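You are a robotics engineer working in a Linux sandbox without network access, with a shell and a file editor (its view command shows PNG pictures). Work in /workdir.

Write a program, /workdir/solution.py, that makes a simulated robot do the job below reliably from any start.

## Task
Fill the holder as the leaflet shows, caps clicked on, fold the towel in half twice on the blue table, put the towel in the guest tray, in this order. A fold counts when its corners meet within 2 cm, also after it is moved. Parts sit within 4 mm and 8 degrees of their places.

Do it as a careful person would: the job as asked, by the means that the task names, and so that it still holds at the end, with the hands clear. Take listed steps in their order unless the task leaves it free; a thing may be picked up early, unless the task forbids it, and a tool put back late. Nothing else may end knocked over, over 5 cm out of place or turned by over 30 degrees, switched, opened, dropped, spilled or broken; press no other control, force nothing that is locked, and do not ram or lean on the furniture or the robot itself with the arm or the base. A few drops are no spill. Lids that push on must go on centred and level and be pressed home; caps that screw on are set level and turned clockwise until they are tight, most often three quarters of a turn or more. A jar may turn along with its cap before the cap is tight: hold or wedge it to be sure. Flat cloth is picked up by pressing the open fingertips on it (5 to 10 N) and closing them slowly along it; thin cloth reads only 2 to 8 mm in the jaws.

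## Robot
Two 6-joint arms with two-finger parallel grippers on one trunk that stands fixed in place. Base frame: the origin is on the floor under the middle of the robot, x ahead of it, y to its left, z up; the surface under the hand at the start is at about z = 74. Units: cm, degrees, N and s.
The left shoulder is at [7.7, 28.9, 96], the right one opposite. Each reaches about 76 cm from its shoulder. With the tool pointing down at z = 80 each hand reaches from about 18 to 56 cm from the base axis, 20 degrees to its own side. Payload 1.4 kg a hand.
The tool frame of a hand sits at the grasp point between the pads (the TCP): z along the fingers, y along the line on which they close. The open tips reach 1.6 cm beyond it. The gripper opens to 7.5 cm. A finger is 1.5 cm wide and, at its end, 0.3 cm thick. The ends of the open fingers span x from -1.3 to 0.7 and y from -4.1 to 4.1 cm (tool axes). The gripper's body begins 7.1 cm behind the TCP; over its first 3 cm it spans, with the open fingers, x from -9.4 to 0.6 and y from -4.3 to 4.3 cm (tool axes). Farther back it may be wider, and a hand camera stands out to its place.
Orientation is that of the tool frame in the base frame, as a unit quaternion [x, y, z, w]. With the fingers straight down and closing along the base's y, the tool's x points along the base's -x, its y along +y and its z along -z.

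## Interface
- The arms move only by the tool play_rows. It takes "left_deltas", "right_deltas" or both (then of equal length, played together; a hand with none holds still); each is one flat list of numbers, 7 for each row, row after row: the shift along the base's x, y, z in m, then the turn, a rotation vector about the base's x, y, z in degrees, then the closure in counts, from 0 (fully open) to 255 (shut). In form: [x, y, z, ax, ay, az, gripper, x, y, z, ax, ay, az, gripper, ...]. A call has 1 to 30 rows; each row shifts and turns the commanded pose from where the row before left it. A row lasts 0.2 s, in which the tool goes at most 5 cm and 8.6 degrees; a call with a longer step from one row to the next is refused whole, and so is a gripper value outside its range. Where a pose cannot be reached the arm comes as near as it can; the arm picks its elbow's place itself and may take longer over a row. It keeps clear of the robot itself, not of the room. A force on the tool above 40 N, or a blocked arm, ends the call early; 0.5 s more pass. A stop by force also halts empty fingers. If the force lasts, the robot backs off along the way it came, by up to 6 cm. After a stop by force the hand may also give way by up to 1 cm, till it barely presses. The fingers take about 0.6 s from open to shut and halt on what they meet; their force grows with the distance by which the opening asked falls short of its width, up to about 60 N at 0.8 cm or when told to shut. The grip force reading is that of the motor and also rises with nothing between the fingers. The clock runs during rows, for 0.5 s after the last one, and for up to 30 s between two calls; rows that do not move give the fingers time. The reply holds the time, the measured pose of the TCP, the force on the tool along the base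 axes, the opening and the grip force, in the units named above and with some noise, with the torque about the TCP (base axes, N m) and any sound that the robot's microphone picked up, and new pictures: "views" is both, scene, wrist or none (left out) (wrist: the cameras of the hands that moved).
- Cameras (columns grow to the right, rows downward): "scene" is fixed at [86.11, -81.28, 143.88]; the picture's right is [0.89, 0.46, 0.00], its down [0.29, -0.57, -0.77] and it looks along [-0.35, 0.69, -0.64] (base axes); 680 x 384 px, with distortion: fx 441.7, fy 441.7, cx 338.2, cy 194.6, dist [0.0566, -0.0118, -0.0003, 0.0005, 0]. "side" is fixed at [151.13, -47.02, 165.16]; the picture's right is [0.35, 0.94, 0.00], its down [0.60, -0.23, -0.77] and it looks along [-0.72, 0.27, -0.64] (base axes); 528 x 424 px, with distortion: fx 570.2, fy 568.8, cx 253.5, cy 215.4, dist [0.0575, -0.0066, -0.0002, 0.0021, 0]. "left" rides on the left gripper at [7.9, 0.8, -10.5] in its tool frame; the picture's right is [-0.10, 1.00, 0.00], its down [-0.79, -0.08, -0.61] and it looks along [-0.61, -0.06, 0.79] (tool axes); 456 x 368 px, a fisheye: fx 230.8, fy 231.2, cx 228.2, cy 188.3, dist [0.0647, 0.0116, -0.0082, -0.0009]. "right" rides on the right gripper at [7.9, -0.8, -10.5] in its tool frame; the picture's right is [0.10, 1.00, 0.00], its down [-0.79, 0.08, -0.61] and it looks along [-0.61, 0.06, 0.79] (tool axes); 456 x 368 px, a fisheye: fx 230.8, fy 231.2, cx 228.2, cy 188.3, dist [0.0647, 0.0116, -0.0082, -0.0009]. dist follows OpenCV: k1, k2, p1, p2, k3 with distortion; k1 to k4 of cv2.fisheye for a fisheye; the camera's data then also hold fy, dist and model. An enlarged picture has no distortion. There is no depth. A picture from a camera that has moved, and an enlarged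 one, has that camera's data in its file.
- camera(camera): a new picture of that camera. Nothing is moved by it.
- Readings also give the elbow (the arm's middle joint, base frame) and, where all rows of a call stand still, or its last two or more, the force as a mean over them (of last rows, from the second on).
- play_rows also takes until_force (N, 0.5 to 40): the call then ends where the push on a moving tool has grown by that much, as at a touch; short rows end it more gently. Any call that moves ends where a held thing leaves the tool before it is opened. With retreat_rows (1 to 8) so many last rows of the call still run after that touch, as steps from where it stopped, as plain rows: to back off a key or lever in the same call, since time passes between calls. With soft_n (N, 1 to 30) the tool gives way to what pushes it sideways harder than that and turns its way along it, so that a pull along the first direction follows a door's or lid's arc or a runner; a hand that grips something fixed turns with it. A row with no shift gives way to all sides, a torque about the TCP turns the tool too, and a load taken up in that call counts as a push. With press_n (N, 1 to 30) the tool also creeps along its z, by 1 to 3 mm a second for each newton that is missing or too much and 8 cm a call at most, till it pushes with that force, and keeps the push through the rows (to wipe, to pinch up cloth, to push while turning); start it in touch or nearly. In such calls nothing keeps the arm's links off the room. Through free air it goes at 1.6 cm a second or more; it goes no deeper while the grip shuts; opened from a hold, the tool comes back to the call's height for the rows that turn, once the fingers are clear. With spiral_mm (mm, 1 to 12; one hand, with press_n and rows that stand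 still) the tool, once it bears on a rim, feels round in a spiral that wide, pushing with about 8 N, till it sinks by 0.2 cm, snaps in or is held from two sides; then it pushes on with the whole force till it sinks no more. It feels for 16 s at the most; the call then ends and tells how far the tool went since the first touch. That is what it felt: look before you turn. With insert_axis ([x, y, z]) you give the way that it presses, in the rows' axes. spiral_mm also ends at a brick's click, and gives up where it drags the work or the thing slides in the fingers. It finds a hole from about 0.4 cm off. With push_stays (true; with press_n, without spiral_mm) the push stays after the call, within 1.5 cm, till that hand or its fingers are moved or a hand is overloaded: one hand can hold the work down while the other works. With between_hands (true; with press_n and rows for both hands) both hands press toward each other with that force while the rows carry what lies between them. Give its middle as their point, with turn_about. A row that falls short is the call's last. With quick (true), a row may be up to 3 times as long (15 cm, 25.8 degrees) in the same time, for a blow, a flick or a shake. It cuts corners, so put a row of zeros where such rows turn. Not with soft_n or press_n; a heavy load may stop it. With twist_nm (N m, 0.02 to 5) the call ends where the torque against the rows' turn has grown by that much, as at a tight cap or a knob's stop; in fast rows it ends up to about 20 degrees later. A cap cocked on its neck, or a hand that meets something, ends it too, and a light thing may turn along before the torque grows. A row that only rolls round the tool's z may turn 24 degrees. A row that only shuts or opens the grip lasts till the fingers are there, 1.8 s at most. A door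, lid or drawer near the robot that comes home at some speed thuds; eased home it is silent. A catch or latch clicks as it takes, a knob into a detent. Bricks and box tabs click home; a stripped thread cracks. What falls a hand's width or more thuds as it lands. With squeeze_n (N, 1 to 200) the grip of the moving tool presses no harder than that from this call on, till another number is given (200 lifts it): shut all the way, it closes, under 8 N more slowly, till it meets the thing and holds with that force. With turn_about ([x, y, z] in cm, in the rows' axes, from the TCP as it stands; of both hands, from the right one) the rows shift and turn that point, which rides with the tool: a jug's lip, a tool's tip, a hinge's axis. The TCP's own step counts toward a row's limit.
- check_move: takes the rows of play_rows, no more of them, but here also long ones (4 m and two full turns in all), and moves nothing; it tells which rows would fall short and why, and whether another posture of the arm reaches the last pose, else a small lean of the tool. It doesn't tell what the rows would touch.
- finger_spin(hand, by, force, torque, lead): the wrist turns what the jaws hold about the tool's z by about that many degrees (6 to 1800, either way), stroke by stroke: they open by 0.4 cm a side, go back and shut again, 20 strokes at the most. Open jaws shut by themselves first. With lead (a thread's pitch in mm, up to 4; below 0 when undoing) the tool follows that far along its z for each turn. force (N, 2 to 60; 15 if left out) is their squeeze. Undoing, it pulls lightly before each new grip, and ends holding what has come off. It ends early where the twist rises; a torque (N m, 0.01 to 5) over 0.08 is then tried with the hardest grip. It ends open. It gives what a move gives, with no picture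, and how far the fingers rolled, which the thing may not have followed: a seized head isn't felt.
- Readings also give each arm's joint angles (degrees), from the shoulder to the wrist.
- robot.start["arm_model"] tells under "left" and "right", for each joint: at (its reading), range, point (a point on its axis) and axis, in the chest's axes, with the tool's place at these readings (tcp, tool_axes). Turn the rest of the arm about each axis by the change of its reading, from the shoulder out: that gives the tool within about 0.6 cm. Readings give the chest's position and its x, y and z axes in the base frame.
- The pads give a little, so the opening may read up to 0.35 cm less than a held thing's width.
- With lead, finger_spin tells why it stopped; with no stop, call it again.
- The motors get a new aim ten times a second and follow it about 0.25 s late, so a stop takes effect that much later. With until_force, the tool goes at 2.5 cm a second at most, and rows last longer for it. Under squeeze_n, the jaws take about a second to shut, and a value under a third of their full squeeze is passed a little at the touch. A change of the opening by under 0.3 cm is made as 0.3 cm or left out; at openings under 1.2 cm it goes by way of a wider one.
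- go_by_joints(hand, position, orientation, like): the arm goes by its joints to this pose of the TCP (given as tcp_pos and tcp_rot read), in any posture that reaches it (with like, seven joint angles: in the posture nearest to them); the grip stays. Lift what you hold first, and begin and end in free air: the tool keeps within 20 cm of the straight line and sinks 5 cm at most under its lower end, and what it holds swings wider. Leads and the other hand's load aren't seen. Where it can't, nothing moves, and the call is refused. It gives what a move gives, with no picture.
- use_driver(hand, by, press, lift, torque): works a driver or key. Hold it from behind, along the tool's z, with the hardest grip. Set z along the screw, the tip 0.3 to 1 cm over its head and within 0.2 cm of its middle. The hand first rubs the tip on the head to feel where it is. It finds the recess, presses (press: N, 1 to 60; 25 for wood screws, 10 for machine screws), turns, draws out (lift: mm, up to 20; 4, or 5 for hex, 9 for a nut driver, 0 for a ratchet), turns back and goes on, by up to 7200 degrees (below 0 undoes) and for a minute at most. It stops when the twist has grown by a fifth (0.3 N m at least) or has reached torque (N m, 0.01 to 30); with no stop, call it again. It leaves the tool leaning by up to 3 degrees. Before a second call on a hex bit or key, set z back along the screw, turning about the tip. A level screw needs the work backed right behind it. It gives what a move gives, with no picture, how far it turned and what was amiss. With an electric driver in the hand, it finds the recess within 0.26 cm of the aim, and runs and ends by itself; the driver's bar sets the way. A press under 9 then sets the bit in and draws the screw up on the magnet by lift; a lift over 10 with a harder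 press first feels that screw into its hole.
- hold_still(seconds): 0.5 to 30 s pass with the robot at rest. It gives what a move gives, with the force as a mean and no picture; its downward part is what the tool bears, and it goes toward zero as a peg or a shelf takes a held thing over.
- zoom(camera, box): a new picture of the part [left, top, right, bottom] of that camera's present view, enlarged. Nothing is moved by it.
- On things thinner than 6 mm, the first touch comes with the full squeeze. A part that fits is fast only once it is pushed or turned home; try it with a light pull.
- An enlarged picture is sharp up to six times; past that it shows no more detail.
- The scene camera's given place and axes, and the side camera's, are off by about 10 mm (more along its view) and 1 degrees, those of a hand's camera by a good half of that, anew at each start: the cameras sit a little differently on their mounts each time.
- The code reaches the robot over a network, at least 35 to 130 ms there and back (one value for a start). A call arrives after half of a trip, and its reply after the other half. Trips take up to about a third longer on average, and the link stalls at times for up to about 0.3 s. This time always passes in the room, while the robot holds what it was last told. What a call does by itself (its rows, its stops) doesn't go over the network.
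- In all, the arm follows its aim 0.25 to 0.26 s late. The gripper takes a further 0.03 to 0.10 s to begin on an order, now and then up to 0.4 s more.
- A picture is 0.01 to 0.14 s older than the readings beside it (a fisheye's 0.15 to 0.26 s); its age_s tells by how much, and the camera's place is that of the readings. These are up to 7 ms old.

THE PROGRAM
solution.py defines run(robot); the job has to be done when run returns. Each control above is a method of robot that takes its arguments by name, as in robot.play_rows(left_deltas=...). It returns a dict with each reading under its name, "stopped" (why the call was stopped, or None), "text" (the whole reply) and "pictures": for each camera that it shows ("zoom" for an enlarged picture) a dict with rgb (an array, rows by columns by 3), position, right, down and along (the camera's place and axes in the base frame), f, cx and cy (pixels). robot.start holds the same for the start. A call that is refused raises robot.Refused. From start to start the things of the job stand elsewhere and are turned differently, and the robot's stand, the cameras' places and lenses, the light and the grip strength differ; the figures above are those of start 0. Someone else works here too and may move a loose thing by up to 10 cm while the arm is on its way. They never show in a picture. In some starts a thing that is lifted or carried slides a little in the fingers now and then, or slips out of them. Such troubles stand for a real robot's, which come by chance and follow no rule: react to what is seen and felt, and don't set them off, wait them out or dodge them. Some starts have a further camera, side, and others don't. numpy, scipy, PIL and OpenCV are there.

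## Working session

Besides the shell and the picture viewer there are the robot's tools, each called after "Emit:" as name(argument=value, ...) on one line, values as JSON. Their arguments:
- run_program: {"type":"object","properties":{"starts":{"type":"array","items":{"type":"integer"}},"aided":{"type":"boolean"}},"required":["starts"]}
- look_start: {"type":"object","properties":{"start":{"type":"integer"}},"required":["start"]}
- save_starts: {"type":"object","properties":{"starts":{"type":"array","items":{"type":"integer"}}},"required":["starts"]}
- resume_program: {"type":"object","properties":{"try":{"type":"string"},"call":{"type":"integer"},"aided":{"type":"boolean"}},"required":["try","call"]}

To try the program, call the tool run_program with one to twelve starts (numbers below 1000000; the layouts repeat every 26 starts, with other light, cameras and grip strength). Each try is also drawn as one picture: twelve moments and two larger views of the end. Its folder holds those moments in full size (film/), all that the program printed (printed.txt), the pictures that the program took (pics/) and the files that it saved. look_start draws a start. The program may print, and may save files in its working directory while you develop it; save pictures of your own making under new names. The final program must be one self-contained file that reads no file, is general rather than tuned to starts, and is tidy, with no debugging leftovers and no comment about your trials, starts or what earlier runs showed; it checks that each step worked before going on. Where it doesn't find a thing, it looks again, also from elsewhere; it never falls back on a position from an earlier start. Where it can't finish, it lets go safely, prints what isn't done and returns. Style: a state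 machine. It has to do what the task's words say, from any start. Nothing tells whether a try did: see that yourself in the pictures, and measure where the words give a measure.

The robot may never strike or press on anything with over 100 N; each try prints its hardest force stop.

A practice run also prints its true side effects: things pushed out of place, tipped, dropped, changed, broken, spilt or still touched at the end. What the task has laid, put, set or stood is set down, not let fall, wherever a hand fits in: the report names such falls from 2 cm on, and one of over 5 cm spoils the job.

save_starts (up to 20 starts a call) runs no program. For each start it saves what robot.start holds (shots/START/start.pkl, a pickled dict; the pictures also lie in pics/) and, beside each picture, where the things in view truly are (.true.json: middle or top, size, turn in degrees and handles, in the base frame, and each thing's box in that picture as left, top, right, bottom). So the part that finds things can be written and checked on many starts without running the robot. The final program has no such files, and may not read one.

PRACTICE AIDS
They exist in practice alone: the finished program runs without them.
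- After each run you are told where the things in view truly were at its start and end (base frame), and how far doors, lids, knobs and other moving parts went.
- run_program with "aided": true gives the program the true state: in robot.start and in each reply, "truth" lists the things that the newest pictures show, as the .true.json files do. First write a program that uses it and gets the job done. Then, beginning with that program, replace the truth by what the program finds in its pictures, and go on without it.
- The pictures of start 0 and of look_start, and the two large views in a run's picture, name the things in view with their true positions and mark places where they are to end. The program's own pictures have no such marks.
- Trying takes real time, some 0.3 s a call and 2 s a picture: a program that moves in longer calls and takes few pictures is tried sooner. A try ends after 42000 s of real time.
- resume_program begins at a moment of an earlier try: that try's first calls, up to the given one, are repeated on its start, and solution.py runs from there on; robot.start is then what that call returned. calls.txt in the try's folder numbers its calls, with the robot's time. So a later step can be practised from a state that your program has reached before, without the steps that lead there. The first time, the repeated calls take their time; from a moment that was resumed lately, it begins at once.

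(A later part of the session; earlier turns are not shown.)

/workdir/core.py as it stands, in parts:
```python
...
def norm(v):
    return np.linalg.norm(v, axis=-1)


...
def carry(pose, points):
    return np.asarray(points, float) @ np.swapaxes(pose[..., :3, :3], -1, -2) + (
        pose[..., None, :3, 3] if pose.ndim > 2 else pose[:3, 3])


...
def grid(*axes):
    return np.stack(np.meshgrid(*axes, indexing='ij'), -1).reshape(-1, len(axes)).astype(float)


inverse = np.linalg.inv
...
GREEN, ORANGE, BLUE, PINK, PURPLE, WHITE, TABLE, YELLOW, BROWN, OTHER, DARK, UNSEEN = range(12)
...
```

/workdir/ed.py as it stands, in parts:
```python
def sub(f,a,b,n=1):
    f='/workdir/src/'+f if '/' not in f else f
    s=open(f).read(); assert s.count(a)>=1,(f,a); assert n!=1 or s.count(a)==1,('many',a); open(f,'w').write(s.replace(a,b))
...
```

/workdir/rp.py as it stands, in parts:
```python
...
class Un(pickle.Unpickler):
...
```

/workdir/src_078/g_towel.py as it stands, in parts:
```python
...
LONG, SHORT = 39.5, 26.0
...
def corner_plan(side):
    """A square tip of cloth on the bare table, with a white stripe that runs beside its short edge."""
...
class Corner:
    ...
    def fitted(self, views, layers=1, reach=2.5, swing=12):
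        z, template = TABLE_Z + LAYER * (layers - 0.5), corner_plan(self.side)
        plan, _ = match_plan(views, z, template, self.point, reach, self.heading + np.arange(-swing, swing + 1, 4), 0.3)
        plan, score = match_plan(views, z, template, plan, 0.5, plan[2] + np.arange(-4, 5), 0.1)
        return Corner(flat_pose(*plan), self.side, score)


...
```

View /workdir/v/a.png

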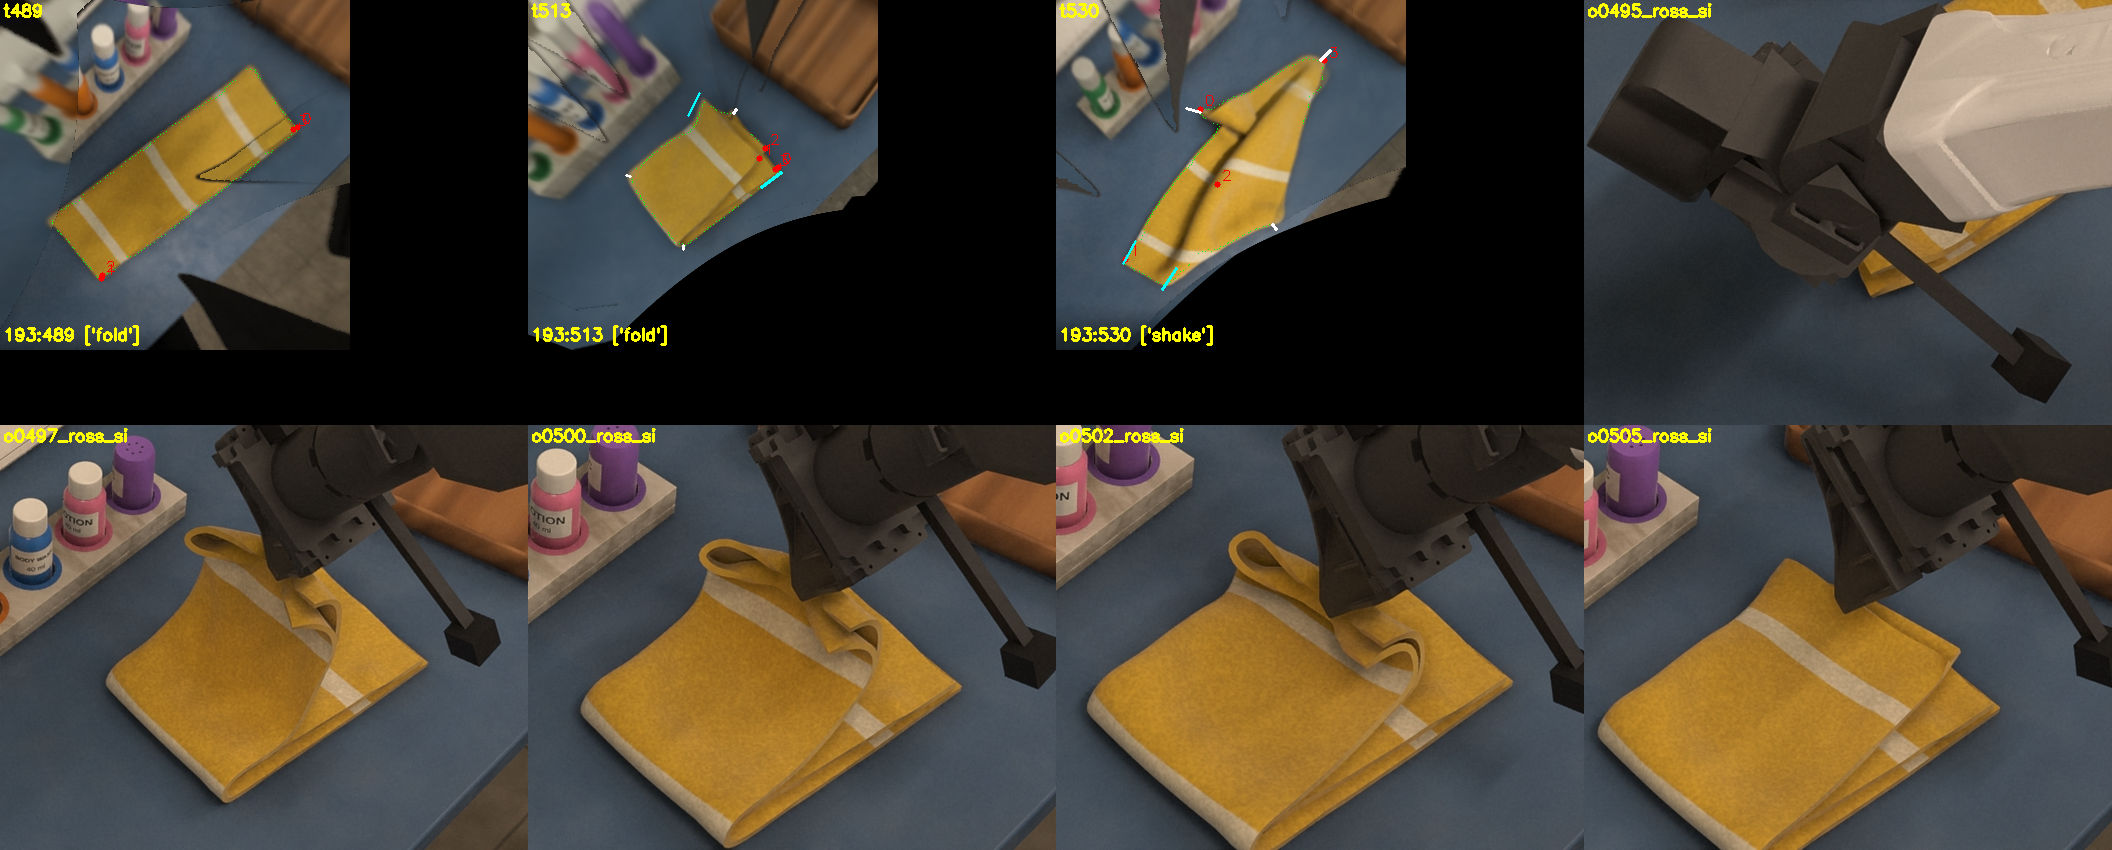

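```bash
cd /workdir && cat src/g_towel.py; ls runs/079_start193/snap | grep look | tr '\n' ' '; grep -ho "gap 0\.0[0-9]*/[0-9.]*" runs/079*/log.txt runs/064*/log.txt | awk -F'[ /]' '{k=$2; n[k]++; if(!(k in lo)||$3<lo[k])lo[k]=$3; if($3>hi[k])hi[k]=$3} END{for(k in n)print k,n[k],lo[k],hi[k]}' | sort -n
```

```text
# ---------------------------------------------------------------------------------------------
# Seeing the towel
# ---------------------------------------------------------------------------------------------

LONG, SHORT = 39.5, 26.0
DIAGONAL = np.hypot(LONG, SHORT)
LAYER = 0.7
CELL = 0.25
# The least score of a corner that lies flat.
FLAT = 0.68
# How far from a corner the long edge is pinched.
INSET = 1.8
BANDS = np.array([0.15, 0.45, 0.9])


def disc(radius):
    return cv2.getStructuringElement(cv2.MORPH_ELLIPSE, (2 * round(radius / CELL) + 1,) * 2)


def corner_plan(side):
    """A square tip of cloth on the bare table, with a white stripe that runs beside its short edge."""
    def band(sign):
        return np.r_[grid(np.arange(1, 7.5), sign * BANDS), grid(-sign * BANDS, [-1, -2, -3, -4, -8.5, -9.5])]

    plan = [(np.array([[0.5, -0.5], [0.5, -1], [1, -0.5]]), {YELLOW: 0.1, TABLE: -0.1}),
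            (band(-1), {YELLOW: 0.35, TABLE: -0.35}), (band(1), {YELLOW: -0.35, TABLE: 0.35}),
            (grid([0.9, 1.8, 2.7, 3.6], -np.linspace(4.4, 7.9, 8)), {WHITE: 0.6, OTHER: 0.6, TABLE: -0.3})]
    return [(points * (1, side), worth) for points, worth in plan]


class Corner:
    """A corner that lies flat. Its x runs along the short edge; side is 1 if the cloth lies right of that."""

    def __init__(self, pose, side, score=0.0):
        self.pose, self.side, self.score = pose, side, score
        self.point, self.heading = place(pose), azimuth(pose[..., :3, 0])

    @classmethod
    def pair(cls, middle, length=LONG):
        """The left and the right end of an edge."""
        return [cls(middle @ shift([0, side * length / 2, 0]), side) for side in (1, -1)]

    def moved(self, along, outward):
        return Corner(self.pose @ shift([along, self.side * outward, 0]), self.side)

    def points_to(self, point):
        """By how many degrees its long edge misses a point."""
        return abs(wrap(azimuth(point - self.point) - self.heading + 90 * self.side))

    def hem(self, facing):
        """Axes for a pinch across the short edge (0), or across the long one by a hand that faces left (1) or right (-1)."""
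        return Corner(self.pose @ shift([0, -self.side * INSET, 0]) @ turn(2, 90 * facing), facing) if facing else self

    def frames(self, stroke):
        """Frames for the fingertips from rows of: way along the short edge, way outward, height and lean."""
        return self.pose[..., None, :, :] @ shift(stroke[:, :3] * (1, self.side, 1)) @ turn(0, -self.side * stroke[:, 3])

    def fitted(self, views, layers=1, reach=2.5, swing=12):
        z, template = TABLE_Z + LAYER * (layers - 0.5), corner_plan(self.side)
        plan, _ = match_plan(views, z, template, self.point, reach, self.heading + np.arange(-swing, swing + 1, 4), 0.3)
        plan, score = match_plan(views, z, template, plan, 0.5, plan[2] + np.arange(-4, 5), 0.1)
        return Corner(flat_pose(*plan), self.side, score)


def edge_between(left, right):
    """The middle of the edge between two corners, with x square to it."""
    return flat_pose(*(left.point + right.point)[:2] / 2, azimuth(left.point - right.point) - 90)


class Tip:
    """A place where the towel's outline juts out: perhaps one of its corners."""

    def __init__(self, footprint, point, fill):
        self.point, self.fill = at_height(point, TABLE_Z), fill
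        self.outward = azimuth(point - footprint.points[norm(footprint.points - point) < 5].mean(0))
        guesses = [Corner(flat_pose(*point[:2], self.outward - 135 * side), side) for side in (1, -1)]
        self.corner = max((guess.fitted(footprint.views, 1, 1.5, 20) for guess in guesses), key=lambda corner: corner.score)
        self.striped = footprint.stripe(self.corner, 6.0)

    @property
    def flat(self):
        return self.corner.score > FLAT and self.striped > 0.6 and self.fill > 0.25

    @property
    def likeness(self):
        """How much it looks like a corner, from 0 to 1."""
        return 1.0 if self.flat else np.clip((0.4 - self.fill) * 4, 0, 0.6) + 0.2 * max(self.striped, 0)


class Footprint:
    """The towel from above, as the part of a plane that all pictures show covered by it."""

    def __init__(self, views, around, z):
        axis = np.arange(-45, 45, CELL)
        self.views, self.cells = views, grid(axis + around[0], axis + around[1], [z]).reshape(len(axis), len(axis), 3)
        labels = np.array([view.label_at(self.cells) for view in views])
        sights, bare = (labels < DARK).sum(0), np.isin(labels, (TABLE, BROWN)).any(0)
        yellow = ((labels == YELLOW).sum(0) > 0.4 * sights) & ~bare
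        yellow = cv2.morphologyEx(yellow.astype(np.uint8), cv2.MORPH_OPEN, disc(0.25))
        cloth = cv2.morphologyEx(yellow, cv2.MORPH_CLOSE, disc(2.0)) & ~bare
        count, parts, stats, _ = cv2.connectedComponentsWithStats(cloth)
        self.mask = ndimage.binary_fill_holes(parts == (1 + stats[1:, 4].argmax() if count > 1 else -1))
        self.white = np.isin(labels, (WHITE, OTHER)).sum(0) > 0.4 * sights
        self.points = self.cells[self.mask]
        self.area = len(self.points) * CELL ** 2
        self.hidden = self.cells[(cv2.dilate(self.mask.astype(np.uint8), disc(1.5)) > 0) & (sights == 0)]

    @property
    def middle(self):
        return at_height(self.points.mean(0), TABLE_Z)

    def tips(self):
        fills = cv2.filter2D(self.mask.astype(np.float32), -1, disc(4) / disc(4).sum())
        outline = max(cv2.findContours(self.mask.astype(np.uint8), cv2.RETR_EXTERNAL, cv2.CHAIN_APPROX_NONE)[0], key=len)
        columns, rows = outline[:, 0].T
        fills = ndimage.gaussian_filter1d(fills[rows, columns], 1.5, mode='wrap')
        jutting = (fills == ndimage.minimum_filter1d(fills, 25, mode='wrap')) & (fills < 0.42)
        return [Tip(self, point, fill) for point, fill in zip(self.cells[rows, columns][jutting], fills[jutting])]

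    def box(self, heading):
        """The tightest rectangle round it: the middle of its near side, its depth and length; and the towel's least depth."""
        frames = turn(2, heading + np.arange(-44, 45, 0.5))
        frame = frames[np.ptp(carry(inverse(frames), self.points[::3]), axis=1)[:, :2].prod(1).argmin()]
        ahead, aside, _ = carry(inverse(frame), self.points).T
        counts, borders = np.histogram(aside, 6, (aside.min() + 2, aside.max() - 2))
        near = frame @ shift([ahead.min(), (aside.min() + aside.max()) / 2, TABLE_Z])
        return near, np.ptp(ahead), np.ptp(aside), counts.min() * CELL ** 2 / (borders[1] - borders[0])

    def still_there(self, view):
        core = self.cells[cv2.erode(self.mask.astype(np.uint8), disc(1.0)) > 0]
        labels = view.label_at(core)
        return np.sum(labels == TABLE) < 0.05 * np.sum(labels < DARK) + 100

    def stripe(self, corner, distance):
        """How plainly a white stripe meets a corner's long edge at about this distance from it."""
        aside = np.arange(-4, 4.1, 0.4)
        lines = carry(corner.pose, grid(np.arange(-0.5, 9, CELL), -corner.side * (distance + aside), [0]))
        index = tuple(np.round((lines - self.cells[0, 0])[:, :2] / CELL).astype(int).clip(0, len(self.cells) - 1).T)
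        cloth, white = (layer[index].reshape(-1, len(aside)) for layer in (self.mask, self.white))
        inward = np.cumsum(cloth, 0) * CELL
        whiteness = (cloth & white & (inward > 0.5) & (inward <= 4.5)).sum(0) * CELL / 4
        return whiteness[abs(aside) < 1.7].max() - np.median(whiteness)

    def promise(self, *tips):
        """How well the towel is likely to hang from two tips: best from the ends of a long edge that lies on top."""
        span = norm(tips[0].point - tips[1].point)
        value = (min(span, 44) - 38) / 10 + (tips[0].likeness + tips[1].likeness) / 2
        for tip, other in (tips, tips[::-1]):
            if tip.flat and tip.corner.points_to(other.point) < 18 and span < LONG + 1.5:
                side = tip.corner.side
                edge = Corner(flat_pose(*tip.point[:2], azimuth(other.point - tip.point) + 90 * side), side)
                return value + np.clip(3 * (self.stripe(edge, LONG / 2 - 0.5) - 0.3), -0.6, 1.5 * other.likeness)
        return value


def survey_towel(arms, around, layers):
    """Looks down on the towel from two places, and again wherever its outline is hidden."""
    aside = arms[0].scene.table[:3, 0] * (9 if layers < 4 else 3)
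    in_tray = arms[0].scene.within_tray(around) > 3
    views, targets = fixed_views(arms[0].link, arms[0].scene) if in_tray else [], [around - aside, around + aside]
    for _ in range(3):
        for target in targets:
            views += look_with_either(arms, target, 0.0, 2.0)
        footprint = Footprint(views or fixed_views(arms[0].link, arms[0].scene), around, around[2] + LAYER * layers / 2)
        if footprint.area < 100:
            around, views = spot_towel(arms), []
            targets = [around - aside, around + aside]
        elif len(footprint.hidden) * CELL ** 2 > 3:
            targets = footprint.hidden[np.argsort(footprint.hidden @ aside)[[0, -1]]]
        else:
            break
    if footprint.area < 100:
        raise Trouble('the towel is not to be seen')
    return footprint


def fixed_views(link, scene):
    return [scene.view(camera, link.picture(camera)) for camera in link.fixed_cameras]


def look_at_tray(arms):
    scene = arms[0].scene
    views = look_with_either(arms, place(scene.tray), 0.0, 2.0) + fixed_views(arms[0].link, scene)
    if not scene.find_tray(views, place(scene.tray), 14):
        raise Trouble('the tray is not to be seen')


def spot_towel(arms):
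    """Where the fixed cameras show the towel."""
    link, scene = arms[0].link, arms[0].scene
    footprint = Footprint(fixed_views(link, scene), carry(scene.holder, [0, -15, 0]), TABLE_Z + 1)
    if footprint.area < 20:
        raise Trouble('the towel is not to be seen')
    return footprint.middle


look454.pkl look458.pkl look482.pkl look483.pkl look491.pkl look499.pkl look508.pkl 0.0 65 0.0 45.9
0.03 4 0.1 50.1
0.04 8 49.8 50.9
0.06 1 1.8 1.8
```

View /workdir/runs/079_start193/my/499_right.png

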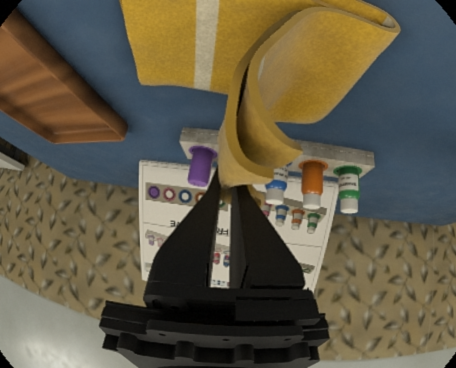

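```bash
cd /workdir && grep -n "def match_plan" -A26 src/b_vision.py | cut -d- -f2- ; cat q23.py | head -30; grep -h "sight_corner" runs/079*/log.txt runs/064*/log.txt | wc -l
```

```text
368:def match_plan(views, z, template, centre, reach, yaws, cell=0.5):
    """Searches for a flat pattern at height z. Gives x, y, yaw and the score of the best place.

    The template lists groups of points, each with the worth of the colours that may show there.
    """
    margin = int(max(norm(points).max() for points, _ in template) / cell) + 2
    count = 2 * int(reach / cell) + 1
    axis = (np.arange(count + 2 * margin) - margin - count // 2) * cell
    cells = grid(axis + centre[0], axis + centre[1], [z])
    labels = np.array([view.label_at(cells) for view in views])
    seen = np.maximum((labels < DARK).sum(0), 1)
    maps = []
    for _, values in template:
        table = np.array([values.get(colour, 0) for colour in range(UNSEEN + 1)], np.float32)
        maps.append((table[labels].sum(0) / seen).astype(np.float32).reshape(len(axis), -1))
    best = np.array([0, 0, 0, -np.inf])
    for yaw in yaws:
        score = np.zeros((count, count), np.float32)
        for (points, _), worth in zip(template, maps):
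            steps = np.round(points @ turn(2, yaw)[:2, :2].T / cell).astype(int) + margin
            score += sum(worth[i:i + count, j:j + count] for i, j in steps) / len(points)
        score = cv2.GaussianBlur(score, (3, 3), 0.6)
        i, j = np.unravel_index(score.argmax(), score.shape)
        if score[i, j] > best[3]:
            best = np.array([centre[0] + axis[i + margin], centre[1] + axis[j + margin], yaw, score[i, j]])
    return best[:3], best[3]

from rp import *
import pickle
job=snap('064_start186',362); A=job.arms
for d in sorted(glob.glob('runs/0[56]*')):
    try: C=pickle.load(open(d+'/calls.pkl','rb'))
    except Exception: continue
    for i,(c,k,r) in enumerate(C):
        if 'other arm' in r['text']:
            an=[a.linkage.angles(r[a.hand+'_joint angles']) for a in A]; B=[a.balls(x,3,as_read=True) for a,x in zip(A,an)]
            D=norm(B[0][0][:,None]-B[1][0])-B[0][1][:,None]-B[1][1]; j=np.unravel_index(D.argmin(),D.shape)
            print(d[5:],i+1,round(D.min(),1),tuple(map(int,j)),[place(a.linkage.links(x))[[2,3,4,6]].round(0).tolist() for a,x in zip(A,an)],'blocked' in r['text'])
176
```

```bash
cd /workdir && cat src/d_scene.py
```

```text
# ---------------------------------------------------------------------------------------------
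# The scene: what stands where
# ---------------------------------------------------------------------------------------------

HOLDER_HALF = np.array([14.3, 3.0])
HOLDER_TOP = TABLE_Z + 2.4
SEAT_Z = TABLE_Z + 0.8
HOLES = np.outer(np.arange(-2, 3) * 5.6, [1, 0, 0])
PALE = {WHITE: 1.0, OTHER: 1.0}
PLATE = np.r_[grid([-13.8, -8.4, -2.8, 2.8, 8.4, 13.8], [-2.4, -1.2, 0, 1.2, 2.4])]
HOLDER_PLAN = [((HOLES[k] + CIRCLE[::3] * 1.9)[:, :2], {**dict.fromkeys(RING_COLOURS[k], 0.05), k: 0.12})
               for k in BOTTLES]
HOLDER_PLAN += [(PLATE, {WHITE: 0.25, OTHER: 0.25, TABLE: -0.15}),
                (np.r_[grid(np.arange(-12, 13, 3), [-5.5, 5.5]), grid([-16.5, 16.5], [-2, 0, 2])],
                 {TABLE: 0.15, YELLOW: 0.1, WHITE: -0.1})]

TRAY_HALF = np.array([10.0, 13.5])
TRAY_Z = TABLE_Z + 1.6
TRAY_FLOOR = 0.5
TRAY_RIM = np.r_[grid([-1, 1], np.linspace(-0.8, 0.8, 7)), grid(np.linspace(-0.8, 0.8, 7), [-1, 1])]
TRAY_PLAN = [(np.concatenate([TRAY_RIM * (TRAY_HALF - inward) for inward in (0.2, 0.9, 2)]),
              {BROWN: 0.5, ORANGE: 0.5, TABLE: -0.5}),
             (np.concatenate([TRAY_RIM * (TRAY_HALF + outward) for outward in (0.6, 1.3, 2, 2.8)]),
              {BROWN: -0.3, ORANGE: -0.3, TABLE: 0.4, YELLOW: 0.2})]
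# The leaflet leans back from its foot, which lies along its own x.
LEAFLET_PLAN = [(grid(np.linspace(-19, 19, 14), [1, 2]), {WHITE: 0.3, OTHER: 0.2, TABLE: -0.3}),
                (grid([-19.8, 19.8], [0.6, 1.2]), {WHITE: 0.2, OTHER: 0.15, TABLE: -0.2}),
                (grid(np.linspace(-19, 19, 14), [-0.8]), {TABLE: 0.3}),
                (grid([-22.2, 22.2], [0.6, 1.2]), {TABLE: 0.2})]
# The table lies on the +y side of its near edge.
EDGE_PLAN = [(grid(np.linspace(-30, 30, 21), [0.7, 2]), {TABLE: 0.5}),
             (grid(np.linspace(-30, 30, 21), [-0.7, -2]), {TABLE: -0.5, WHITE: 0.5, OTHER: 0.5})]


def box_gap(pose, low, high, points):
    """Signed distance of points from a box given in the axes of a pose."""
    local = carry(inverse(pose), points)
    beyond = np.maximum(np.subtract(low, local), np.subtract(local, high))
    return norm(np.maximum(beyond, 0)) + np.minimum(beyond.max(-1), 0)


def post_gap(centre, radius, top, points):
    aside, above = norm(points[..., :2] - centre[:2]) - radius, points[..., 2] - top
    return np.hypot(np.maximum(aside, 0), np.maximum(above, 0)) + np.minimum(np.maximum(aside, above), 0)


def leaflet_gap(pose, points, half_width=21.0):
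    before_face = carry(inverse(pose), points) @ [0, -0.9, 0.43]
    return np.maximum(box_gap(pose, (-half_width, 0, -5), (half_width, 19.5, 26.5), points), before_face)


def body_gap(points):
    """Distance of points from the robot's beam, its mast and the feet of its arms."""
    gap = box_gap(np.eye(4), (-9, -43.3, 78), (16.3, 43.3, 86.2), points)
    for centre, radius, top in (((0, 0), 4.5, 200), ((6.5, 30), 5.4, 103), ((6.5, -30), 5.4, 103)):
        gap = np.minimum(gap, post_gap(np.array(centre), radius, top, points))
    return gap


class Thing:
    """A bottle or a cap that rests on the table or, once seated, stands in the holder."""

    def __init__(self, kind, mark, support, attitude):
        self.kind, self.mark, self.support, self.attitude = kind, mark, support, attitude
        self.seated = self.capped = False
        self.failures = self.checks = self.votes = 0

    @property
    def known(self):
        """Whether it has been seen well enough to be gripped; a fallen cap or shaker must have shown an end."""
        return self.support > 1.2 and (self.votes > 0 or self.attitude != 90 or self.kind not in (CAP, PURPLE))

    @property
    def z(self):
        return SEAT_Z if self.seated else TABLE_Z

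    @property
    def local(self):
        """Its pose in the axes of its landmark."""
        return resting(self.kind, UP * self.z, 0, self.attitude)

    @property
    def offset(self):
        """The point of its landmark by which it is followed."""
        return carry(self.local, 6.2 * UP if self.seated else middle_of(self.kind))

    @property
    def size(self):
        """Radius and height of a post that encloses it."""
        if self.attitude == 90:
            return (1.5, 2.5) if self.kind == CAP else (3.8, 3.2)
        return (1.25, 1.7) if self.kind == CAP else (1.6, 8.0 if self.capped else 7.2)

    @property
    def shape(self):
        if not self.seated:
            return shape_of(self.kind)
        body = (((1.6, 3.8),) + (SHAKER if self.kind == PURPLE else BODY)[2:], (self.kind,), 4.0)
        top = (tuple((r, z + 6.2) for r, z in LID) if self.capped else NECK, (WHITE,), -1)
        return [body] if self.kind == PURPLE else [body, top]


class Scene:
    """Keeps track of the holder, the bottles and the caps in every picture that is taken."""

    def __init__(self):
        self.calibration = Calibration()
        self.things = []
        self.holder_mark = None
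        self.holder_support = 0.0
        self.blues = {}
        self.table = self.leaflet = self.tray = None
        self.heap = np.zeros((0, 3))
        self.cells = grid(np.arange(0, 85, 2.5), np.arange(-55, 85, 2.5), [TABLE_Z])
        self.searched = np.zeros(len(self.cells), bool)
        self.sought, self.last_known = BOTTLES + (CAP,), {}

    @property
    def holder(self):
        return self.calibration.landmark(self.holder_mark)

    def hole(self, kind):
        return at_height(carry(self.holder, HOLES[kind]), SEAT_Z)

    def foot(self, thing):
        return at_height(self.calibration.values[thing.mark], thing.z)

    def heading(self, thing):
        return self.calibration.values[thing.mark][2]

    def pose(self, thing):
        return self.calibration.landmark(thing.mark, 0) @ thing.local

    def loose(self, kind):
        """The things of a kind that rest on the table and have been seen well, best first."""
        things = [thing for thing in self.things if thing.kind == kind and not thing.seated and thing.known]
        return sorted(things, key=lambda thing: -thing.support)[:4 if kind == CAP else 1]

    def seated(self, kind):
        return next((thing for thing in self.things if thing.kind == kind and thing.seated), None)

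    def add(self, kind, foot, support, sigma=30.0, heading=0.0, attitude=0):
        if attitude == -90:
            heading, attitude = heading + 180, 90
        self.things.append(Thing(kind, self.calibration.add_landmark(*foot[:2], heading, sigma, 10), support, attitude))
        return self.things[-1]

    def renew(self, thing, foot, sigma):
        thing.mark = self.calibration.add_landmark(*foot[:2], self.heading(thing), sigma, 10)

    def reverse(self, thing):
        """The thing's ends have been mistaken for each other."""
        if thing.attitude == 90:
            thing.mark = self.calibration.add_landmark(*self.foot(thing)[:2], self.heading(thing) + 180, 0.3, 8)
        else:
            thing.attitude = 180 - thing.attitude
        thing.votes = 1

    def renew_holder(self, plan=None, sigma=0.25):
        """From now on the holder, with all that is in it, may stand a little (or quite) elsewhere."""
        old = self.holder
        plan = self.calibration.values[self.holder_mark] if plan is None else plan
        self.holder_mark = self.calibration.add_landmark(*plan, sigma, 4 * sigma)
        for thing in self.things:
            if thing.seated:
                self.renew(thing, carry(self.holder @ inverse(old), self.foot(thing)), sigma)

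    def fixture_gap(self, points, hollow=False):
        """Distance from the holder, the leaflet and the tray; of a hollow tray only the rim counts."""
        if self.holder_mark is None:
            return np.full(np.shape(points)[:-1], 99.0)
        gap = box_gap(self.holder, np.r_[-HOLDER_HALF, -5], np.r_[HOLDER_HALF, 2.4], points)
        if self.tray is not None:
            tray = box_gap(self.tray, np.r_[-TRAY_HALF, -5], np.r_[TRAY_HALF, 2.8], points)
            gap = np.minimum(gap, np.hypot(tray.clip(0), self.within_tray(points).clip(0)) if hollow else tray)
        if self.leaflet is not None:
            gap = np.minimum(gap, leaflet_gap(self.leaflet, points))
        return gap

    def within_tray(self, points):
        """How far points lie in from the tray's rim."""
        return (TRAY_HALF - 0.6 - abs(carry(inverse(self.tray), points)[..., :2])).min(-1)

    def gap(self, points, skip=(), hollow=False):
        """Distance from everything on the table but the towel; an unseen leaflet is taken to be wide and near."""
        gap = self.fixture_gap(points, hollow)
        if self.leaflet is None and self.holder_mark is not None:
            gap = np.minimum(gap, leaflet_gap(self.holder @ shift([0, 4, 0]), points, 36.0))
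        for thing in self.things:
            if thing not in skip and thing.support > 0.45:
                radius, height = thing.size
                gap = np.minimum(gap, post_gap(self.foot(thing), radius, thing.z + height, points))
        return gap

    def heap_gap(self, points):
        """Distance of points from the crumpled towel."""
        if not len(self.heap):
            return np.full(np.shape(points)[:-1], 99.0)
        return cKDTree(self.heap).query(points, distance_upper_bound=8)[0].clip(0, 8) - 0.8

    def inset(self, points):
        """How far points lie in from the table's near edge."""
        return carry(inverse(self.table), points)[..., 1]

    def find_fixtures(self, views):
        """Finds the table's near edge, the leaflet, the tray and the crumpled towel in these pictures."""
        for view in views:
            self.calibration.aim(view)
        holder, yaw = self.holder, self.calibration.values[self.holder_mark][2]
        plan, score = match_plan(views, TABLE_Z, EDGE_PLAN, carry(holder, [0, -32, 0]), 10, yaw + np.arange(-30, 31, 1.5))
        if score > 0.6:
            self.table = flat_pose(*plan)
        plan, score = match_plan(views, TABLE_Z, LEAFLET_PLAN, carry(holder, [0, 12, 0]), 20, yaw + np.arange(-20, 21, 2))
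        if score > 0.55:
            self.leaflet = flat_pose(*plan)
        self.find_tray(views, carry(holder, [25, -10, 0]), 30)
        self.find_heap(views)

    def find_heap(self, views):
        cells = carry(self.holder, grid(np.arange(-55, 40, 1.5), np.arange(-36, 12, 1.5), np.arange(0.5, 9, 1.5)))
        labels = np.array([view.label_at(cells) for view in views])
        seen, yellow = (labels < DARK).sum(0), (labels == YELLOW).sum(0)
        self.heap = cells[(yellow >= np.maximum(2, 0.6 * seen)) & ((labels == TABLE).sum(0) <= 0.08 * seen)]

    def find_tray(self, views, around, reach):
        plan, _ = match_plan(views, TRAY_Z, TRAY_PLAN, around, reach, np.arange(-90, 90, 5), 0.8)
        plan, score = match_plan(views, TRAY_Z, TRAY_PLAN, plan, 2, plan[2] + np.arange(-5, 6), 0.3)
        if score > 0.3:
            self.tray = flat_pose(*plan)
        return score > 0.3

    def tray_moved(self, views):
        """Where bare table shows in the tray's place, the tray is looked for anew."""
        rim = carry(self.tray, np.c_[TRAY_RIM * (TRAY_HALF - 1.8), np.full(len(TRAY_RIM), TRAY_Z - TABLE_Z)])
        moved = max(np.sum(view.label_at(rim) == TABLE) for view in views) > 3
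        return moved and self.find_tray(views, place(self.tray), 14)

    def view(self, camera, picture, angles=None):
        view = View(picture, self.blues.get(camera))
        self.blues.setdefault(camera, view.blue)
        self.calibration.add_shot(camera, view, angles)
        return view

    def observe(self, view, covers=()):
        """Takes in a picture. The covers are outlines of what the hands hold."""
        sightings = [sighting for kind in self.sought for sighting in detect(view, kind, kind in self.last_known)
                     if not any(inside(hull, sighting.pixel[None], 2)[0] for hull in covers)]
        self.lock_on(view, sightings)
        seen = self.track(view, covers)
        if self.holder_mark is None or self.holder_gone(view):
            self.search_holder(view)
        for thing in seen:
            if thing.votes < 0 and not thing.seated:
                self.reverse(thing)
        self.forget_missing(view, seen)
        self.add_new(view, sightings)
        if view.camera in HANDS:
            near = norm(self.cells - view.eye) < 42
            self.searched |= near & (view.label_at(self.cells) == TABLE) & (view.label_at(self.cells + UP) == TABLE)
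        return seen

    def lose(self, thing, point):
        """A thing is no longer where it was."""
        if thing in self.things:
            self.things.remove(thing)
        self.search_anew(thing.kind, point)

    def search_anew(self, kind, point):
        self.last_known[kind] = at_height(point, TABLE_Z)
        self.searched &= norm(self.cells - self.last_known[kind]) > 22

    def place_to_search(self, kind):
        """A doubtful sighting of a missing thing, else the nearest part of the table not yet seen bare."""
        for thing in self.things:
            if thing.kind == kind and not thing.seated and not thing.known and thing.checks < 1 + 2 * thing.support:
                thing.checks += 1
                return self.foot(thing) + middle_of(kind)
        usual = carry(self.holder, [-18, -16, 0])
        cells = self.cells + UP
        free = ~self.searched & (self.inset(cells) > 1) & (self.gap(cells) > 1) & (self.heap_gap(cells) > 0.5)
        free &= (carry(inverse(self.holder), cells)[:, 1] < 25) & (body_gap(cells + 7 * UP) > -4)
        if not free.any():
            return None
        crowd = np.array([len(near) for near in cKDTree(cells[free]).query_ball_point(cells[free], 6)])
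        best = cells[free][np.argmin(norm(cells[free] - self.last_known.get(kind, usual)) - 0.5 * crowd)]
        self.searched |= norm(cells - best) < 4
        return best

    def sigma(self, view, mark, offset):
        return np.sqrt(np.trace(self.calibration.doubt(view, mark, offset)))

    def unmistakable(self, view, thing):
        """Caps are all alike: they can be told apart only where the camera's pose is well known."""
        return thing.kind != CAP or self.sigma(view, thing.mark, thing.offset) < 1.0

    def candidates(self, view, sighting):
        """The known things that a sighting could be."""
        ray, matches = view.ray(sighting.pixel), []
        for thing in self.things:
            if thing.kind == sighting.kind and thing.attitude % 180 == sighting.attitude:
                line = carry(self.pose(thing), middle_of(thing.kind)) - view.eye
                miss = line - ray * norm(line)
                doubt = self.calibration.doubt(view, thing.mark, thing.offset) + 0.3 ** 2 * np.eye(3)
                if miss @ np.linalg.solve(doubt, miss) < 14:
                    matches.append(thing)
        return matches

    def lock_on(self, view, sightings):
        """While the camera's pose is in doubt, bottles, holder and caps settle it roughly in turn."""
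        calibration, count = self.calibration, len(self.calibration.bearings)
        for kinds in (BOTTLES, (), (CAP,)):
            before = len(calibration.bearings)
            for sighting in sightings:
                matches = self.candidates(view, sighting) if sighting.kind in kinds else []
                for thing in matches if len(matches) == 1 else []:
                    if not thing.seated and self.sigma(view, thing.mark, thing.offset) > 0.25 and self.unmistakable(view, thing):
                        spread = 3 * sighting.quality * np.eye(2)
                        calibration.add_bearing(view, thing.mark, thing.offset, sighting.point(view), spread)
            if not kinds and self.holder_mark is not None:
                self.lock_on_holder(view)
            if len(calibration.bearings) > before:
                calibration.solve(4)
                calibration.aim(view)
        del calibration.bearings[count:]

    def lock_on_holder(self, view):
        sigma = self.sigma(view, self.holder_mark, UP * HOLDER_TOP)
        if sigma > 0.25:
            x, y, yaw = self.calibration.values[self.holder_mark]
            reach, swing = min(2 + 4 * sigma, 14), min(8 + 2 * round(sigma), 18)
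            plan, score = match_plan([view], HOLDER_TOP, HOLDER_PLAN, (x, y), reach, yaw + np.arange(-swing, swing + 1, 2), 0.35)
            if score > 0.55:
                for hole in HOLES[::4]:
                    self.calibration.add_bearing(view, self.holder_mark, hole + UP * HOLDER_TOP,
                                                 carry(flat_pose(*plan, HOLDER_TOP), hole), np.eye(2))

    def fit_things(self, view, covers):
        hulls = {thing: hulls_of(view, thing.shape, self.pose(thing))
                 for thing in self.things if thing.support > 1.2}
        fits = []
        for thing in self.things:
            foot = self.foot(thing)
            in_view = view.label_at(at_height(foot, thing.offset[2])) != UNSEEN and norm(foot - view.eye) > 5
            if not in_view or not self.unmistakable(view, thing):
                continue
            nearer = [hull for other in hulls if norm(self.foot(other) - view.eye) < norm(foot - view.eye)
                      for hull in hulls[other]]
            pose, quality, spread = spot(view, thing.shape, self.pose(thing), 0.6, nearer + list(covers))
            firmness = np.linalg.eigvalsh(spread)[0]
            if firmness > 2.5 and quality > (0.3 if thing.seated else 0.36 if firmness > 5.5 else 0.6):
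                thing.votes = min(thing.votes + end_vote(view, thing.kind, pose), 2)
                for along in (-2, 2) if thing.attitude == 90 else (0,):
                    offset = thing.offset + (along, 0, 0)
                    fits.append((thing, offset, carry(pose @ inverse(thing.local), offset), spread))
        if self.holder_mark is not None:
            covers = list(covers) + [hull for parts in hulls.values() for hull in parts]
            for kind in BOTTLES:
                centre = at_height(self.hole(kind), HOLDER_TOP)
                if view.scale(centre) * unit(view.eye - centre)[2] > 2.2:
                    pose, quality, spread = spot(view, [(RING, RING_COLOURS[kind], -1)], shift(centre), 0.6, covers)
                    if quality > 0.65 and np.linalg.eigvalsh(spread)[0] > 3:
                        fits.append((None, HOLES[kind] + UP * HOLDER_TOP, place(pose), spread))
        return fits

    def track(self, view, covers):
        """Fits each known outline where it is expected. What has shifted gets a new landmark."""
        calibration, count = self.calibration, len(self.calibration.bearings)
        fits = [(thing, offset, view.project(point), spread)
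                for thing, offset, point, spread in self.fit_things(view, covers)]
        for second_go in (False, True):
            del calibration.bearings[count:]
            for thing, offset, pixel, spread in fits:
                mark = thing.mark if thing else self.holder_mark
                point = view.eye + view.ray(pixel) * norm(carry(calibration.landmark(mark, 0), offset) - view.eye)
                calibration.add_bearing(view, mark, offset, point, spread)
            calibration.solve()
            calibration.aim(view)
            if second_go or not self.renew_shifted(view, fits):
                break
        seen = list(dict.fromkeys(fit[0] for fit in fits if fit[0]))
        for thing in seen:
            thing.support += 0.8
        self.holder_support += sum(fit[0] is None for fit in fits)
        return seen

    def renew_shifted(self, view, fits):
        rings_off, renewed = [], False
        for thing, offset, pixel, spread in fits:
            point = carry(self.calibration.landmark(thing.mark if thing else self.holder_mark, 0), offset)
            off = norm(view.project(point) - pixel) > 1.5 + 0.22 * view.scale(point)
            if thing is None:
                rings_off.append(off)
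            elif thing.seated and norm(self.foot(thing) - self.hole(thing.kind)) > 0.7:
                self.renew(thing, self.hole(thing.kind), 0.2)
                renewed = True
            elif off and np.linalg.eigvalsh(spread)[0] > 8:
                self.renew(thing, self.foot(thing), 0.25 if thing.seated else 1.0)
                renewed = True
        if sum(rings_off) > max(1, len(rings_off) / 2):
            self.renew_holder(sigma=1.0)
            renewed = True
        return renewed

    def share(self, view, thing, colours):
        """How much of a thing's core shows these colours."""
        core = solid(shape_of(thing.kind)[0][0]) * 0.6 + middle_of(thing.kind) * 0.4
        return np.isin(view.label_at(carry(self.pose(thing), core)), colours).mean()

    def shows(self, view, thing):
        return thing in view.seen or self.share(view, thing, shape_of(thing.kind)[0][1]) > 0.9

    def absent(self, views, bottle):
        """Whether the pictures show the place of a seated bottle's shoulder without its colour."""
        foot = self.foot(bottle)
        labels = np.array([view.label_at(foot + 5.6 * UP + 1.3 * CIRCLE) for view in views])
        return np.sum(labels < DARK) > 30 and np.sum(labels == bottle.kind) < 3

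    def forget_missing(self, view, seen):
        for thing in list(self.things):
            if thing not in seen and not thing.seated:
                bare = self.share(view, thing, TABLE) > 0.6 and self.sigma(view, thing.mark, thing.offset) < 1.0
                if bare and thing.support > 1.2:
                    self.lose(thing, self.foot(thing))
                elif bare or (thing.support < 1.2 and self.fixture_gap(self.foot(thing) + UP) < 0):
                    self.things.remove(thing)

    def add_new(self, view, sightings):
        for sighting in sightings:
            kind, point = sighting.kind, sighting.point(view)
            rivals = [thing for thing in self.things if kind in (CAP, thing.kind)
                      and (thing.support > 1.2 or thing.kind != kind or thing.attitude == sighting.attitude)]
            hulls = [hull for thing in rivals for hull in hulls_of(view, thing.shape, self.pose(thing))]
            if self.holder_mark is not None:
                corners = grid(*np.outer(HOLDER_HALF, [-1, 1]), [0, 2.4])
                hulls.append(view.hull(carry(self.holder, corners)))
            if self.candidates(view, sighting) or any(inside(hull, sighting.pixel[None])[0] for hull in hulls):
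                continue
            if self.leaflet is not None and leaflet_gap(self.leaflet, np.linspace(point, view.eye, 40)).min() < 0:
                continue
            thing = self.add(kind, point, sighting.quality, 30.0, sighting.heading, sighting.attitude)
            self.calibration.add_bearing(view, thing.mark, thing.offset, point, sighting.spread * sighting.quality)
        self.calibration.solve(1)

    def holder_gone(self, view):
        labels = view.label(view.project(carry(self.holder, np.c_[PLATE * (1, 0.6), np.full(len(PLATE), 2.4)])))
        return np.sum(labels == TABLE) > 6 and self.sigma(view, self.holder_mark, UP * HOLDER_TOP) < 0.7

    def search_holder(self, view):
        if self.holder_mark is None or self.holder_support < 4:
            plan, _ = match_plan([view], HOLDER_TOP, HOLDER_PLAN, (52, 5), 36, np.arange(-180, 180, 4), 0.5)
        else:
            x, y, yaw = self.calibration.values[self.holder_mark]
            plan, _ = match_plan([view], HOLDER_TOP, HOLDER_PLAN, (x, y), 14, yaw + np.arange(-48, 49, 4), 0.5)
        plan, score = match_plan([view], HOLDER_TOP, HOLDER_PLAN, plan, 1.5, plan[2] + np.arange(-3, 3.5, 1), 0.2)
        if score < 0.6:
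            return
        if self.holder_mark is None:
            self.holder_mark = self.calibration.add_landmark(*plan)
        else:
            self.renew_holder(plan, 1.0)
        for hole in HOLES[::4]:
            self.calibration.add_bearing(view, self.holder_mark, hole + UP * HOLDER_TOP,
                                         carry(flat_pose(*plan, HOLDER_TOP), hole), 0.5 * np.eye(2))
        self.calibration.solve()
```

```bash
cd /workdir && cat ed.py && python - <<'E'
from ed import *
sub('g_towel.py','''def corner_plan(side):
    """A square tip of cloth on the bare table, with a white stripe that runs beside its short edge."""''','''def corner_plan(side, layers):
    """A square tip of cloth on the bare table, with a white stripe beside its short edge; if folded, also the far crease."""''')
sub('g_towel.py','''    return [(points * (1, side), worth) for points, worth in plan]''','''    plan += [(grid(SHORT / 2 + 0.2 + sign * np.array([0.5, 1, 1.5]), [-1, -2, -3, -4]), {YELLOW: -0.05 * sign, TABLE: 0.05 * sign})
             for sign in (1, -1) if layers > 1]
    return [(points * (1, side), worth) for points, worth in plan]''')
sub('g_towel.py','corner_plan(self.side)','corner_plan(self.side, layers)')
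E
python build.py dev.py >/dev/null; cat > q28.py <<'E'
from rp import *
rows=[]
for f in sorted(glob.glob('runs/0[67]*/snap/look*.pkl')):
    try: name,c,v,T=Un(open(f,'rb')).load()
    except Exception as e: continue
    if name not in('sight2','sight4'): continue
    n=int(name[-1]); r=c.fitted([v],n,4)
    def err(k):
        l=carry(inverse(k.pose),T)*(1,k.side,1); l=l[(norm(l[:,:2])<5)&(l[:,2]<4.5)]
        return np.array([l[:,0].min(),l[:,1].max()]) if len(l) else np.array([9,9])
    rows.append((n,*err(c),*err(r),r.score))
    if max(abs(err(c)).max(),abs(err(r)).max())>0.9: print(f[5:],name,err(c),err(r),round(c.score,2),round(r.score,2))
R=np.array(rows)
for n in (2,4): X=R[R[:,0]==n][:,1:]; print(n,len(X),X.mean(0),X.std(0),X.min(0))
E
python q28.py
```

```text
def sub(f,a,b,n=1):
    f='/workdir/src/'+f if '/' not in f else f
    s=open(f).read(); assert s.count(a)>=1,(f,a); assert n!=1 or s.count(a)==1,('many',a); open(f,'w').write(s.replace(a,b))
def cut(f,start,end,new):
    """replace from the text start up to (not including) the text end"""
    f='/workdir/src/'+f
    s=open(f).read(); i=s.index(start); j=len(s) if end is None else s.index(end,i+1); open(f,'w').write(s[:i]+new+s[j:])
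062_start150/snap/look408.pkl sight2 [-1.12 -0.17] [-1.12 -0.17] 0.96 1.06
062_start151/snap/look399.pkl sight4 [ 1.05 -0.65] [ 1.05 -0.65] 0.92 1.02
062_start151/snap/look419.pkl sight4 [ 1.05 -0.6 ] [ 1.25 -0.6 ] 0.96 1.05
062_start151/snap/look428.pkl sight4 [1.43 0.74] [1.43 0.74] 0.62 0.71
062_start151/snap/look436.pkl sight4 [ 1.18 -0.74] [ 1.18 -0.74] 1.01 1.06
062_start151/snap/look458.pkl sight4 [ 1.07 -0.36] [ 1.07 -0.36] 0.98 1.07
062_start151/snap/look479.pkl sight4 [ 1.19 -0.36] [ 1.19 -0.36] 1.01 1.11
062_start153/snap/look546.pkl sight4 [ 0.39 -0.99] [ 0.25 -1.17] 0.9 0.98
062_start153/snap/look566.pkl sight4 [ 0.81 -1.01] [ 0.92 -1.04] 0.94 1.02
062_start153/snap/look589.pkl sight4 [ 1.04 -0.59] [ 1.14 -0.59] 0.95 1.04
062_start153/snap/look611.pkl sight4 [ 0.91 -0.61] [ 0.91 -0.61] 0.93 0.99
062_start153/snap/look671.pkl sight4 [ 0.23 -0.99] [ 0.41 -0.81] 0.82 0.89
062_start156/snap/look445.pkl sight2 [0.93 0.29] [1.02 0.25] 0.98 1.07
062_start156/snap/look453.pkl sight2 [ 0.91 -0.3 ] [ 0.9  -0.41] 0.92 1.01
062_start156/snap/look475.pkl sight4 [ 1.68 -0.59] [ 1.68 -0.59] 0.89 0.98
062_start156/snap/look496.pkl sight4 [ 1.55 -0.41] [ 1.55 -0.41] 0.87 0.97
062_start156/snap/look518.pkl sight4 [ 1.85 -0.39] [ 2.09 -0.32] 0.93 1.0
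062_start162/snap/look445.pkl sight2 [-1.04  0.38] [-1.04  0.38] 0.95 1.05
062_start163/snap/look462.pkl sight4 [ 0.95 -0.17] [ 0.95 -0.17] 0.86 0.95
062_start163/snap/look483.pkl sight4 [ 1.09 -0.09] [ 1.18 -0.05] 0.9 0.98
062_start163/snap/look504.pkl sight4 [1.73 0.05] [1.73 0.1 ] 0.96 1.01
062_start163/snap/look522.pkl sight4 [ 1.04 -0.07] [ 0.92 -0.18] 0.87 0.95
062_start163/snap/look561.pkl sight4 [ 1.46 -0.3 ] [ 1.46 -0.3 ] 0.91 0.99
062_start167/snap/look357.pkl sight2 [ 0.99 -0.54] [ 0.99 -0.54] 0.99 1.08
062_start167/snap/look365.pkl sight2 [-0.91  0.34] [-0.91  0.34] 0.82 0.82
064_start170/snap/look783.pkl sight4 [ 1.52 -0.43] [ 1.52 -0.43] 0.92 0.95
064_start173/snap/look434.pkl sight4 [1.73 0.59] [1.73 0.59] 0.96 1.0
064_start173/snap/look571.pkl sight2 [-0.64  1.04] [-0.41  1.06] 0.83 0.9
064_start173/snap/look591.pkl sight4 [1.49 0.7 ] [1.57 0.67] 0.86 0.9
064_start175/snap/look409.pkl sight2 [-0.99 -0.25] [-0.79 -0.26] 0.88 0.98
064_start178/snap/look381.pkl sight2 [ 1.05 -0.29] [ 1.05 -0.29] 0.98 1.08
064_start178/snap/look566.pkl sight4 [1.1 0.1] [1.09 0.  ] 0.98 1.01
064_start180/snap/look383.pkl sight2 [ 1.07 -0.47] [ 1.07 -0.47] 0.97 1.06
064_start180/snap/look404.pkl sight4 [ 1.25 -0.45] [ 1.25 -0.45] 1.0 1.09
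064_start180/snap/look619.pkl sight2 [ 1.14 -0.54] [ 1.14 -0.54] 0.94 1.02
064_start180/snap/look640.pkl sight4 [ 1.15 -0.66] [ 1.17 -0.63] 0.93 1.02
064_start189/snap/look359.pkl sight4 [ 1.75 -0.24] [ 1.75 -0.24] 0.84 0.85
066_start180/snap/look404.pkl sight4 [ 1.35 -0.46] [ 1.35 -0.46] 1.01 1.09
073_start180/snap/look404.pkl sight4 [ 1.35 -0.46] [ 1.35 -0.46] 1.0 1.09
074_start180/snap/look404.pkl sight4 [ 1.35 -0.46] [ 1.35 -0.46] 0.99 1.08
077_start180/snap/look404.pkl sight4 [ 1.34 -0.56] [ 1.35 -0.46] 1.02 1.11
078_start180/snap/look404.pkl sight4 [ 1.26 -0.53] [ 1.26 -0.53] 1.0 1.09
079_start193/snap/look491.pkl sight2 [ 0.96 -0.38] [ 0.96 -0.38] 0.92 1.02
079_start193/snap/look499.pkl sight2 [-2.1  -0.04] [-2.1  -0.04] 0.83 0.83
079_start194/snap/look446.pkl sight2 [ 0.94 -0.31] [ 0.94 -0.31] 0.98 1.08
079_start194/snap/look475.pkl sight4 [1.27 0.05] [0.76 0.05] 0.83 0.88
079_start194/snap/look719.pkl sight4 [ 1.03 -0.07] [ 1.03 -0.07] 0.98 1.06
079_start197/snap/look366.pkl sight2 [ 0.99 -0.04] [1.11 0.09] 0.95 1.04
079_start197/snap/look374.pkl sight2 [-1.16 -0.91] [-1.02 -0.93] 0.84 0.85
079_start197/snap/look394.pkl sight4 [ 1.72 -0.39] [ 1.72 -0.39] 0.92 0.93
079_start199/snap/look447.pkl sight4 [2.05 0.06] [2.05 0.06] 0.93 0.98
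079_start199/snap/look726.pkl sight4 [ 1.78 -0.08] [ 1.78 -0.08] 0.8 0.83
079_start206/snap/look415.pkl sight2 [1.71 0.18] [1.71 0.18] 0.98 1.08
079_start206/snap/look423.pkl sight2 [ 1.21 -0.35] [ 1.21 -0.35] 1.0 1.07
079_start206/snap/look444.pkl sight4 [ 1.59 -0.13] [ 1.69 -0.12] 0.89 0.95
079_start206/snap/look627.pkl sight2 [1.11 0.12] [1.11 0.12] 0.98 1.07
079_start206/snap/look635.pkl sight2 [ 1.6 -0.3] [ 1.6 -0.3] 0.98 1.08
079_start206/snap/look656.pkl sight4 [ 1.66 -0.38] [ 1.86 -0.38] 0.97 1.01
079_start208/snap/look436.pkl sight4 [1.54 0.01] [1.54 0.01] 0.97 0.99
079_start208/snap/look728.pkl sight4 [1.7  0.05] [1.7  0.05] 0.94 1.0
079_start215/snap/look443.pkl sight4 [ 1.01 -0.34] [ 1.01 -0.34] 0.86 0.91
2 86 [ 0.14 -0.17  0.18 -0.17  1.04] [0.67 0.37 0.66 0.37 0.06] [-2.1  -0.91 -2.1  -0.93  0.82]
4 78 [ 0.8  -0.36  0.8  -0.36  1.  ] [0.64 0.39 0.66 0.39 0.08] [-0.31 -1.01 -0.31 -1.17  0.71]
```

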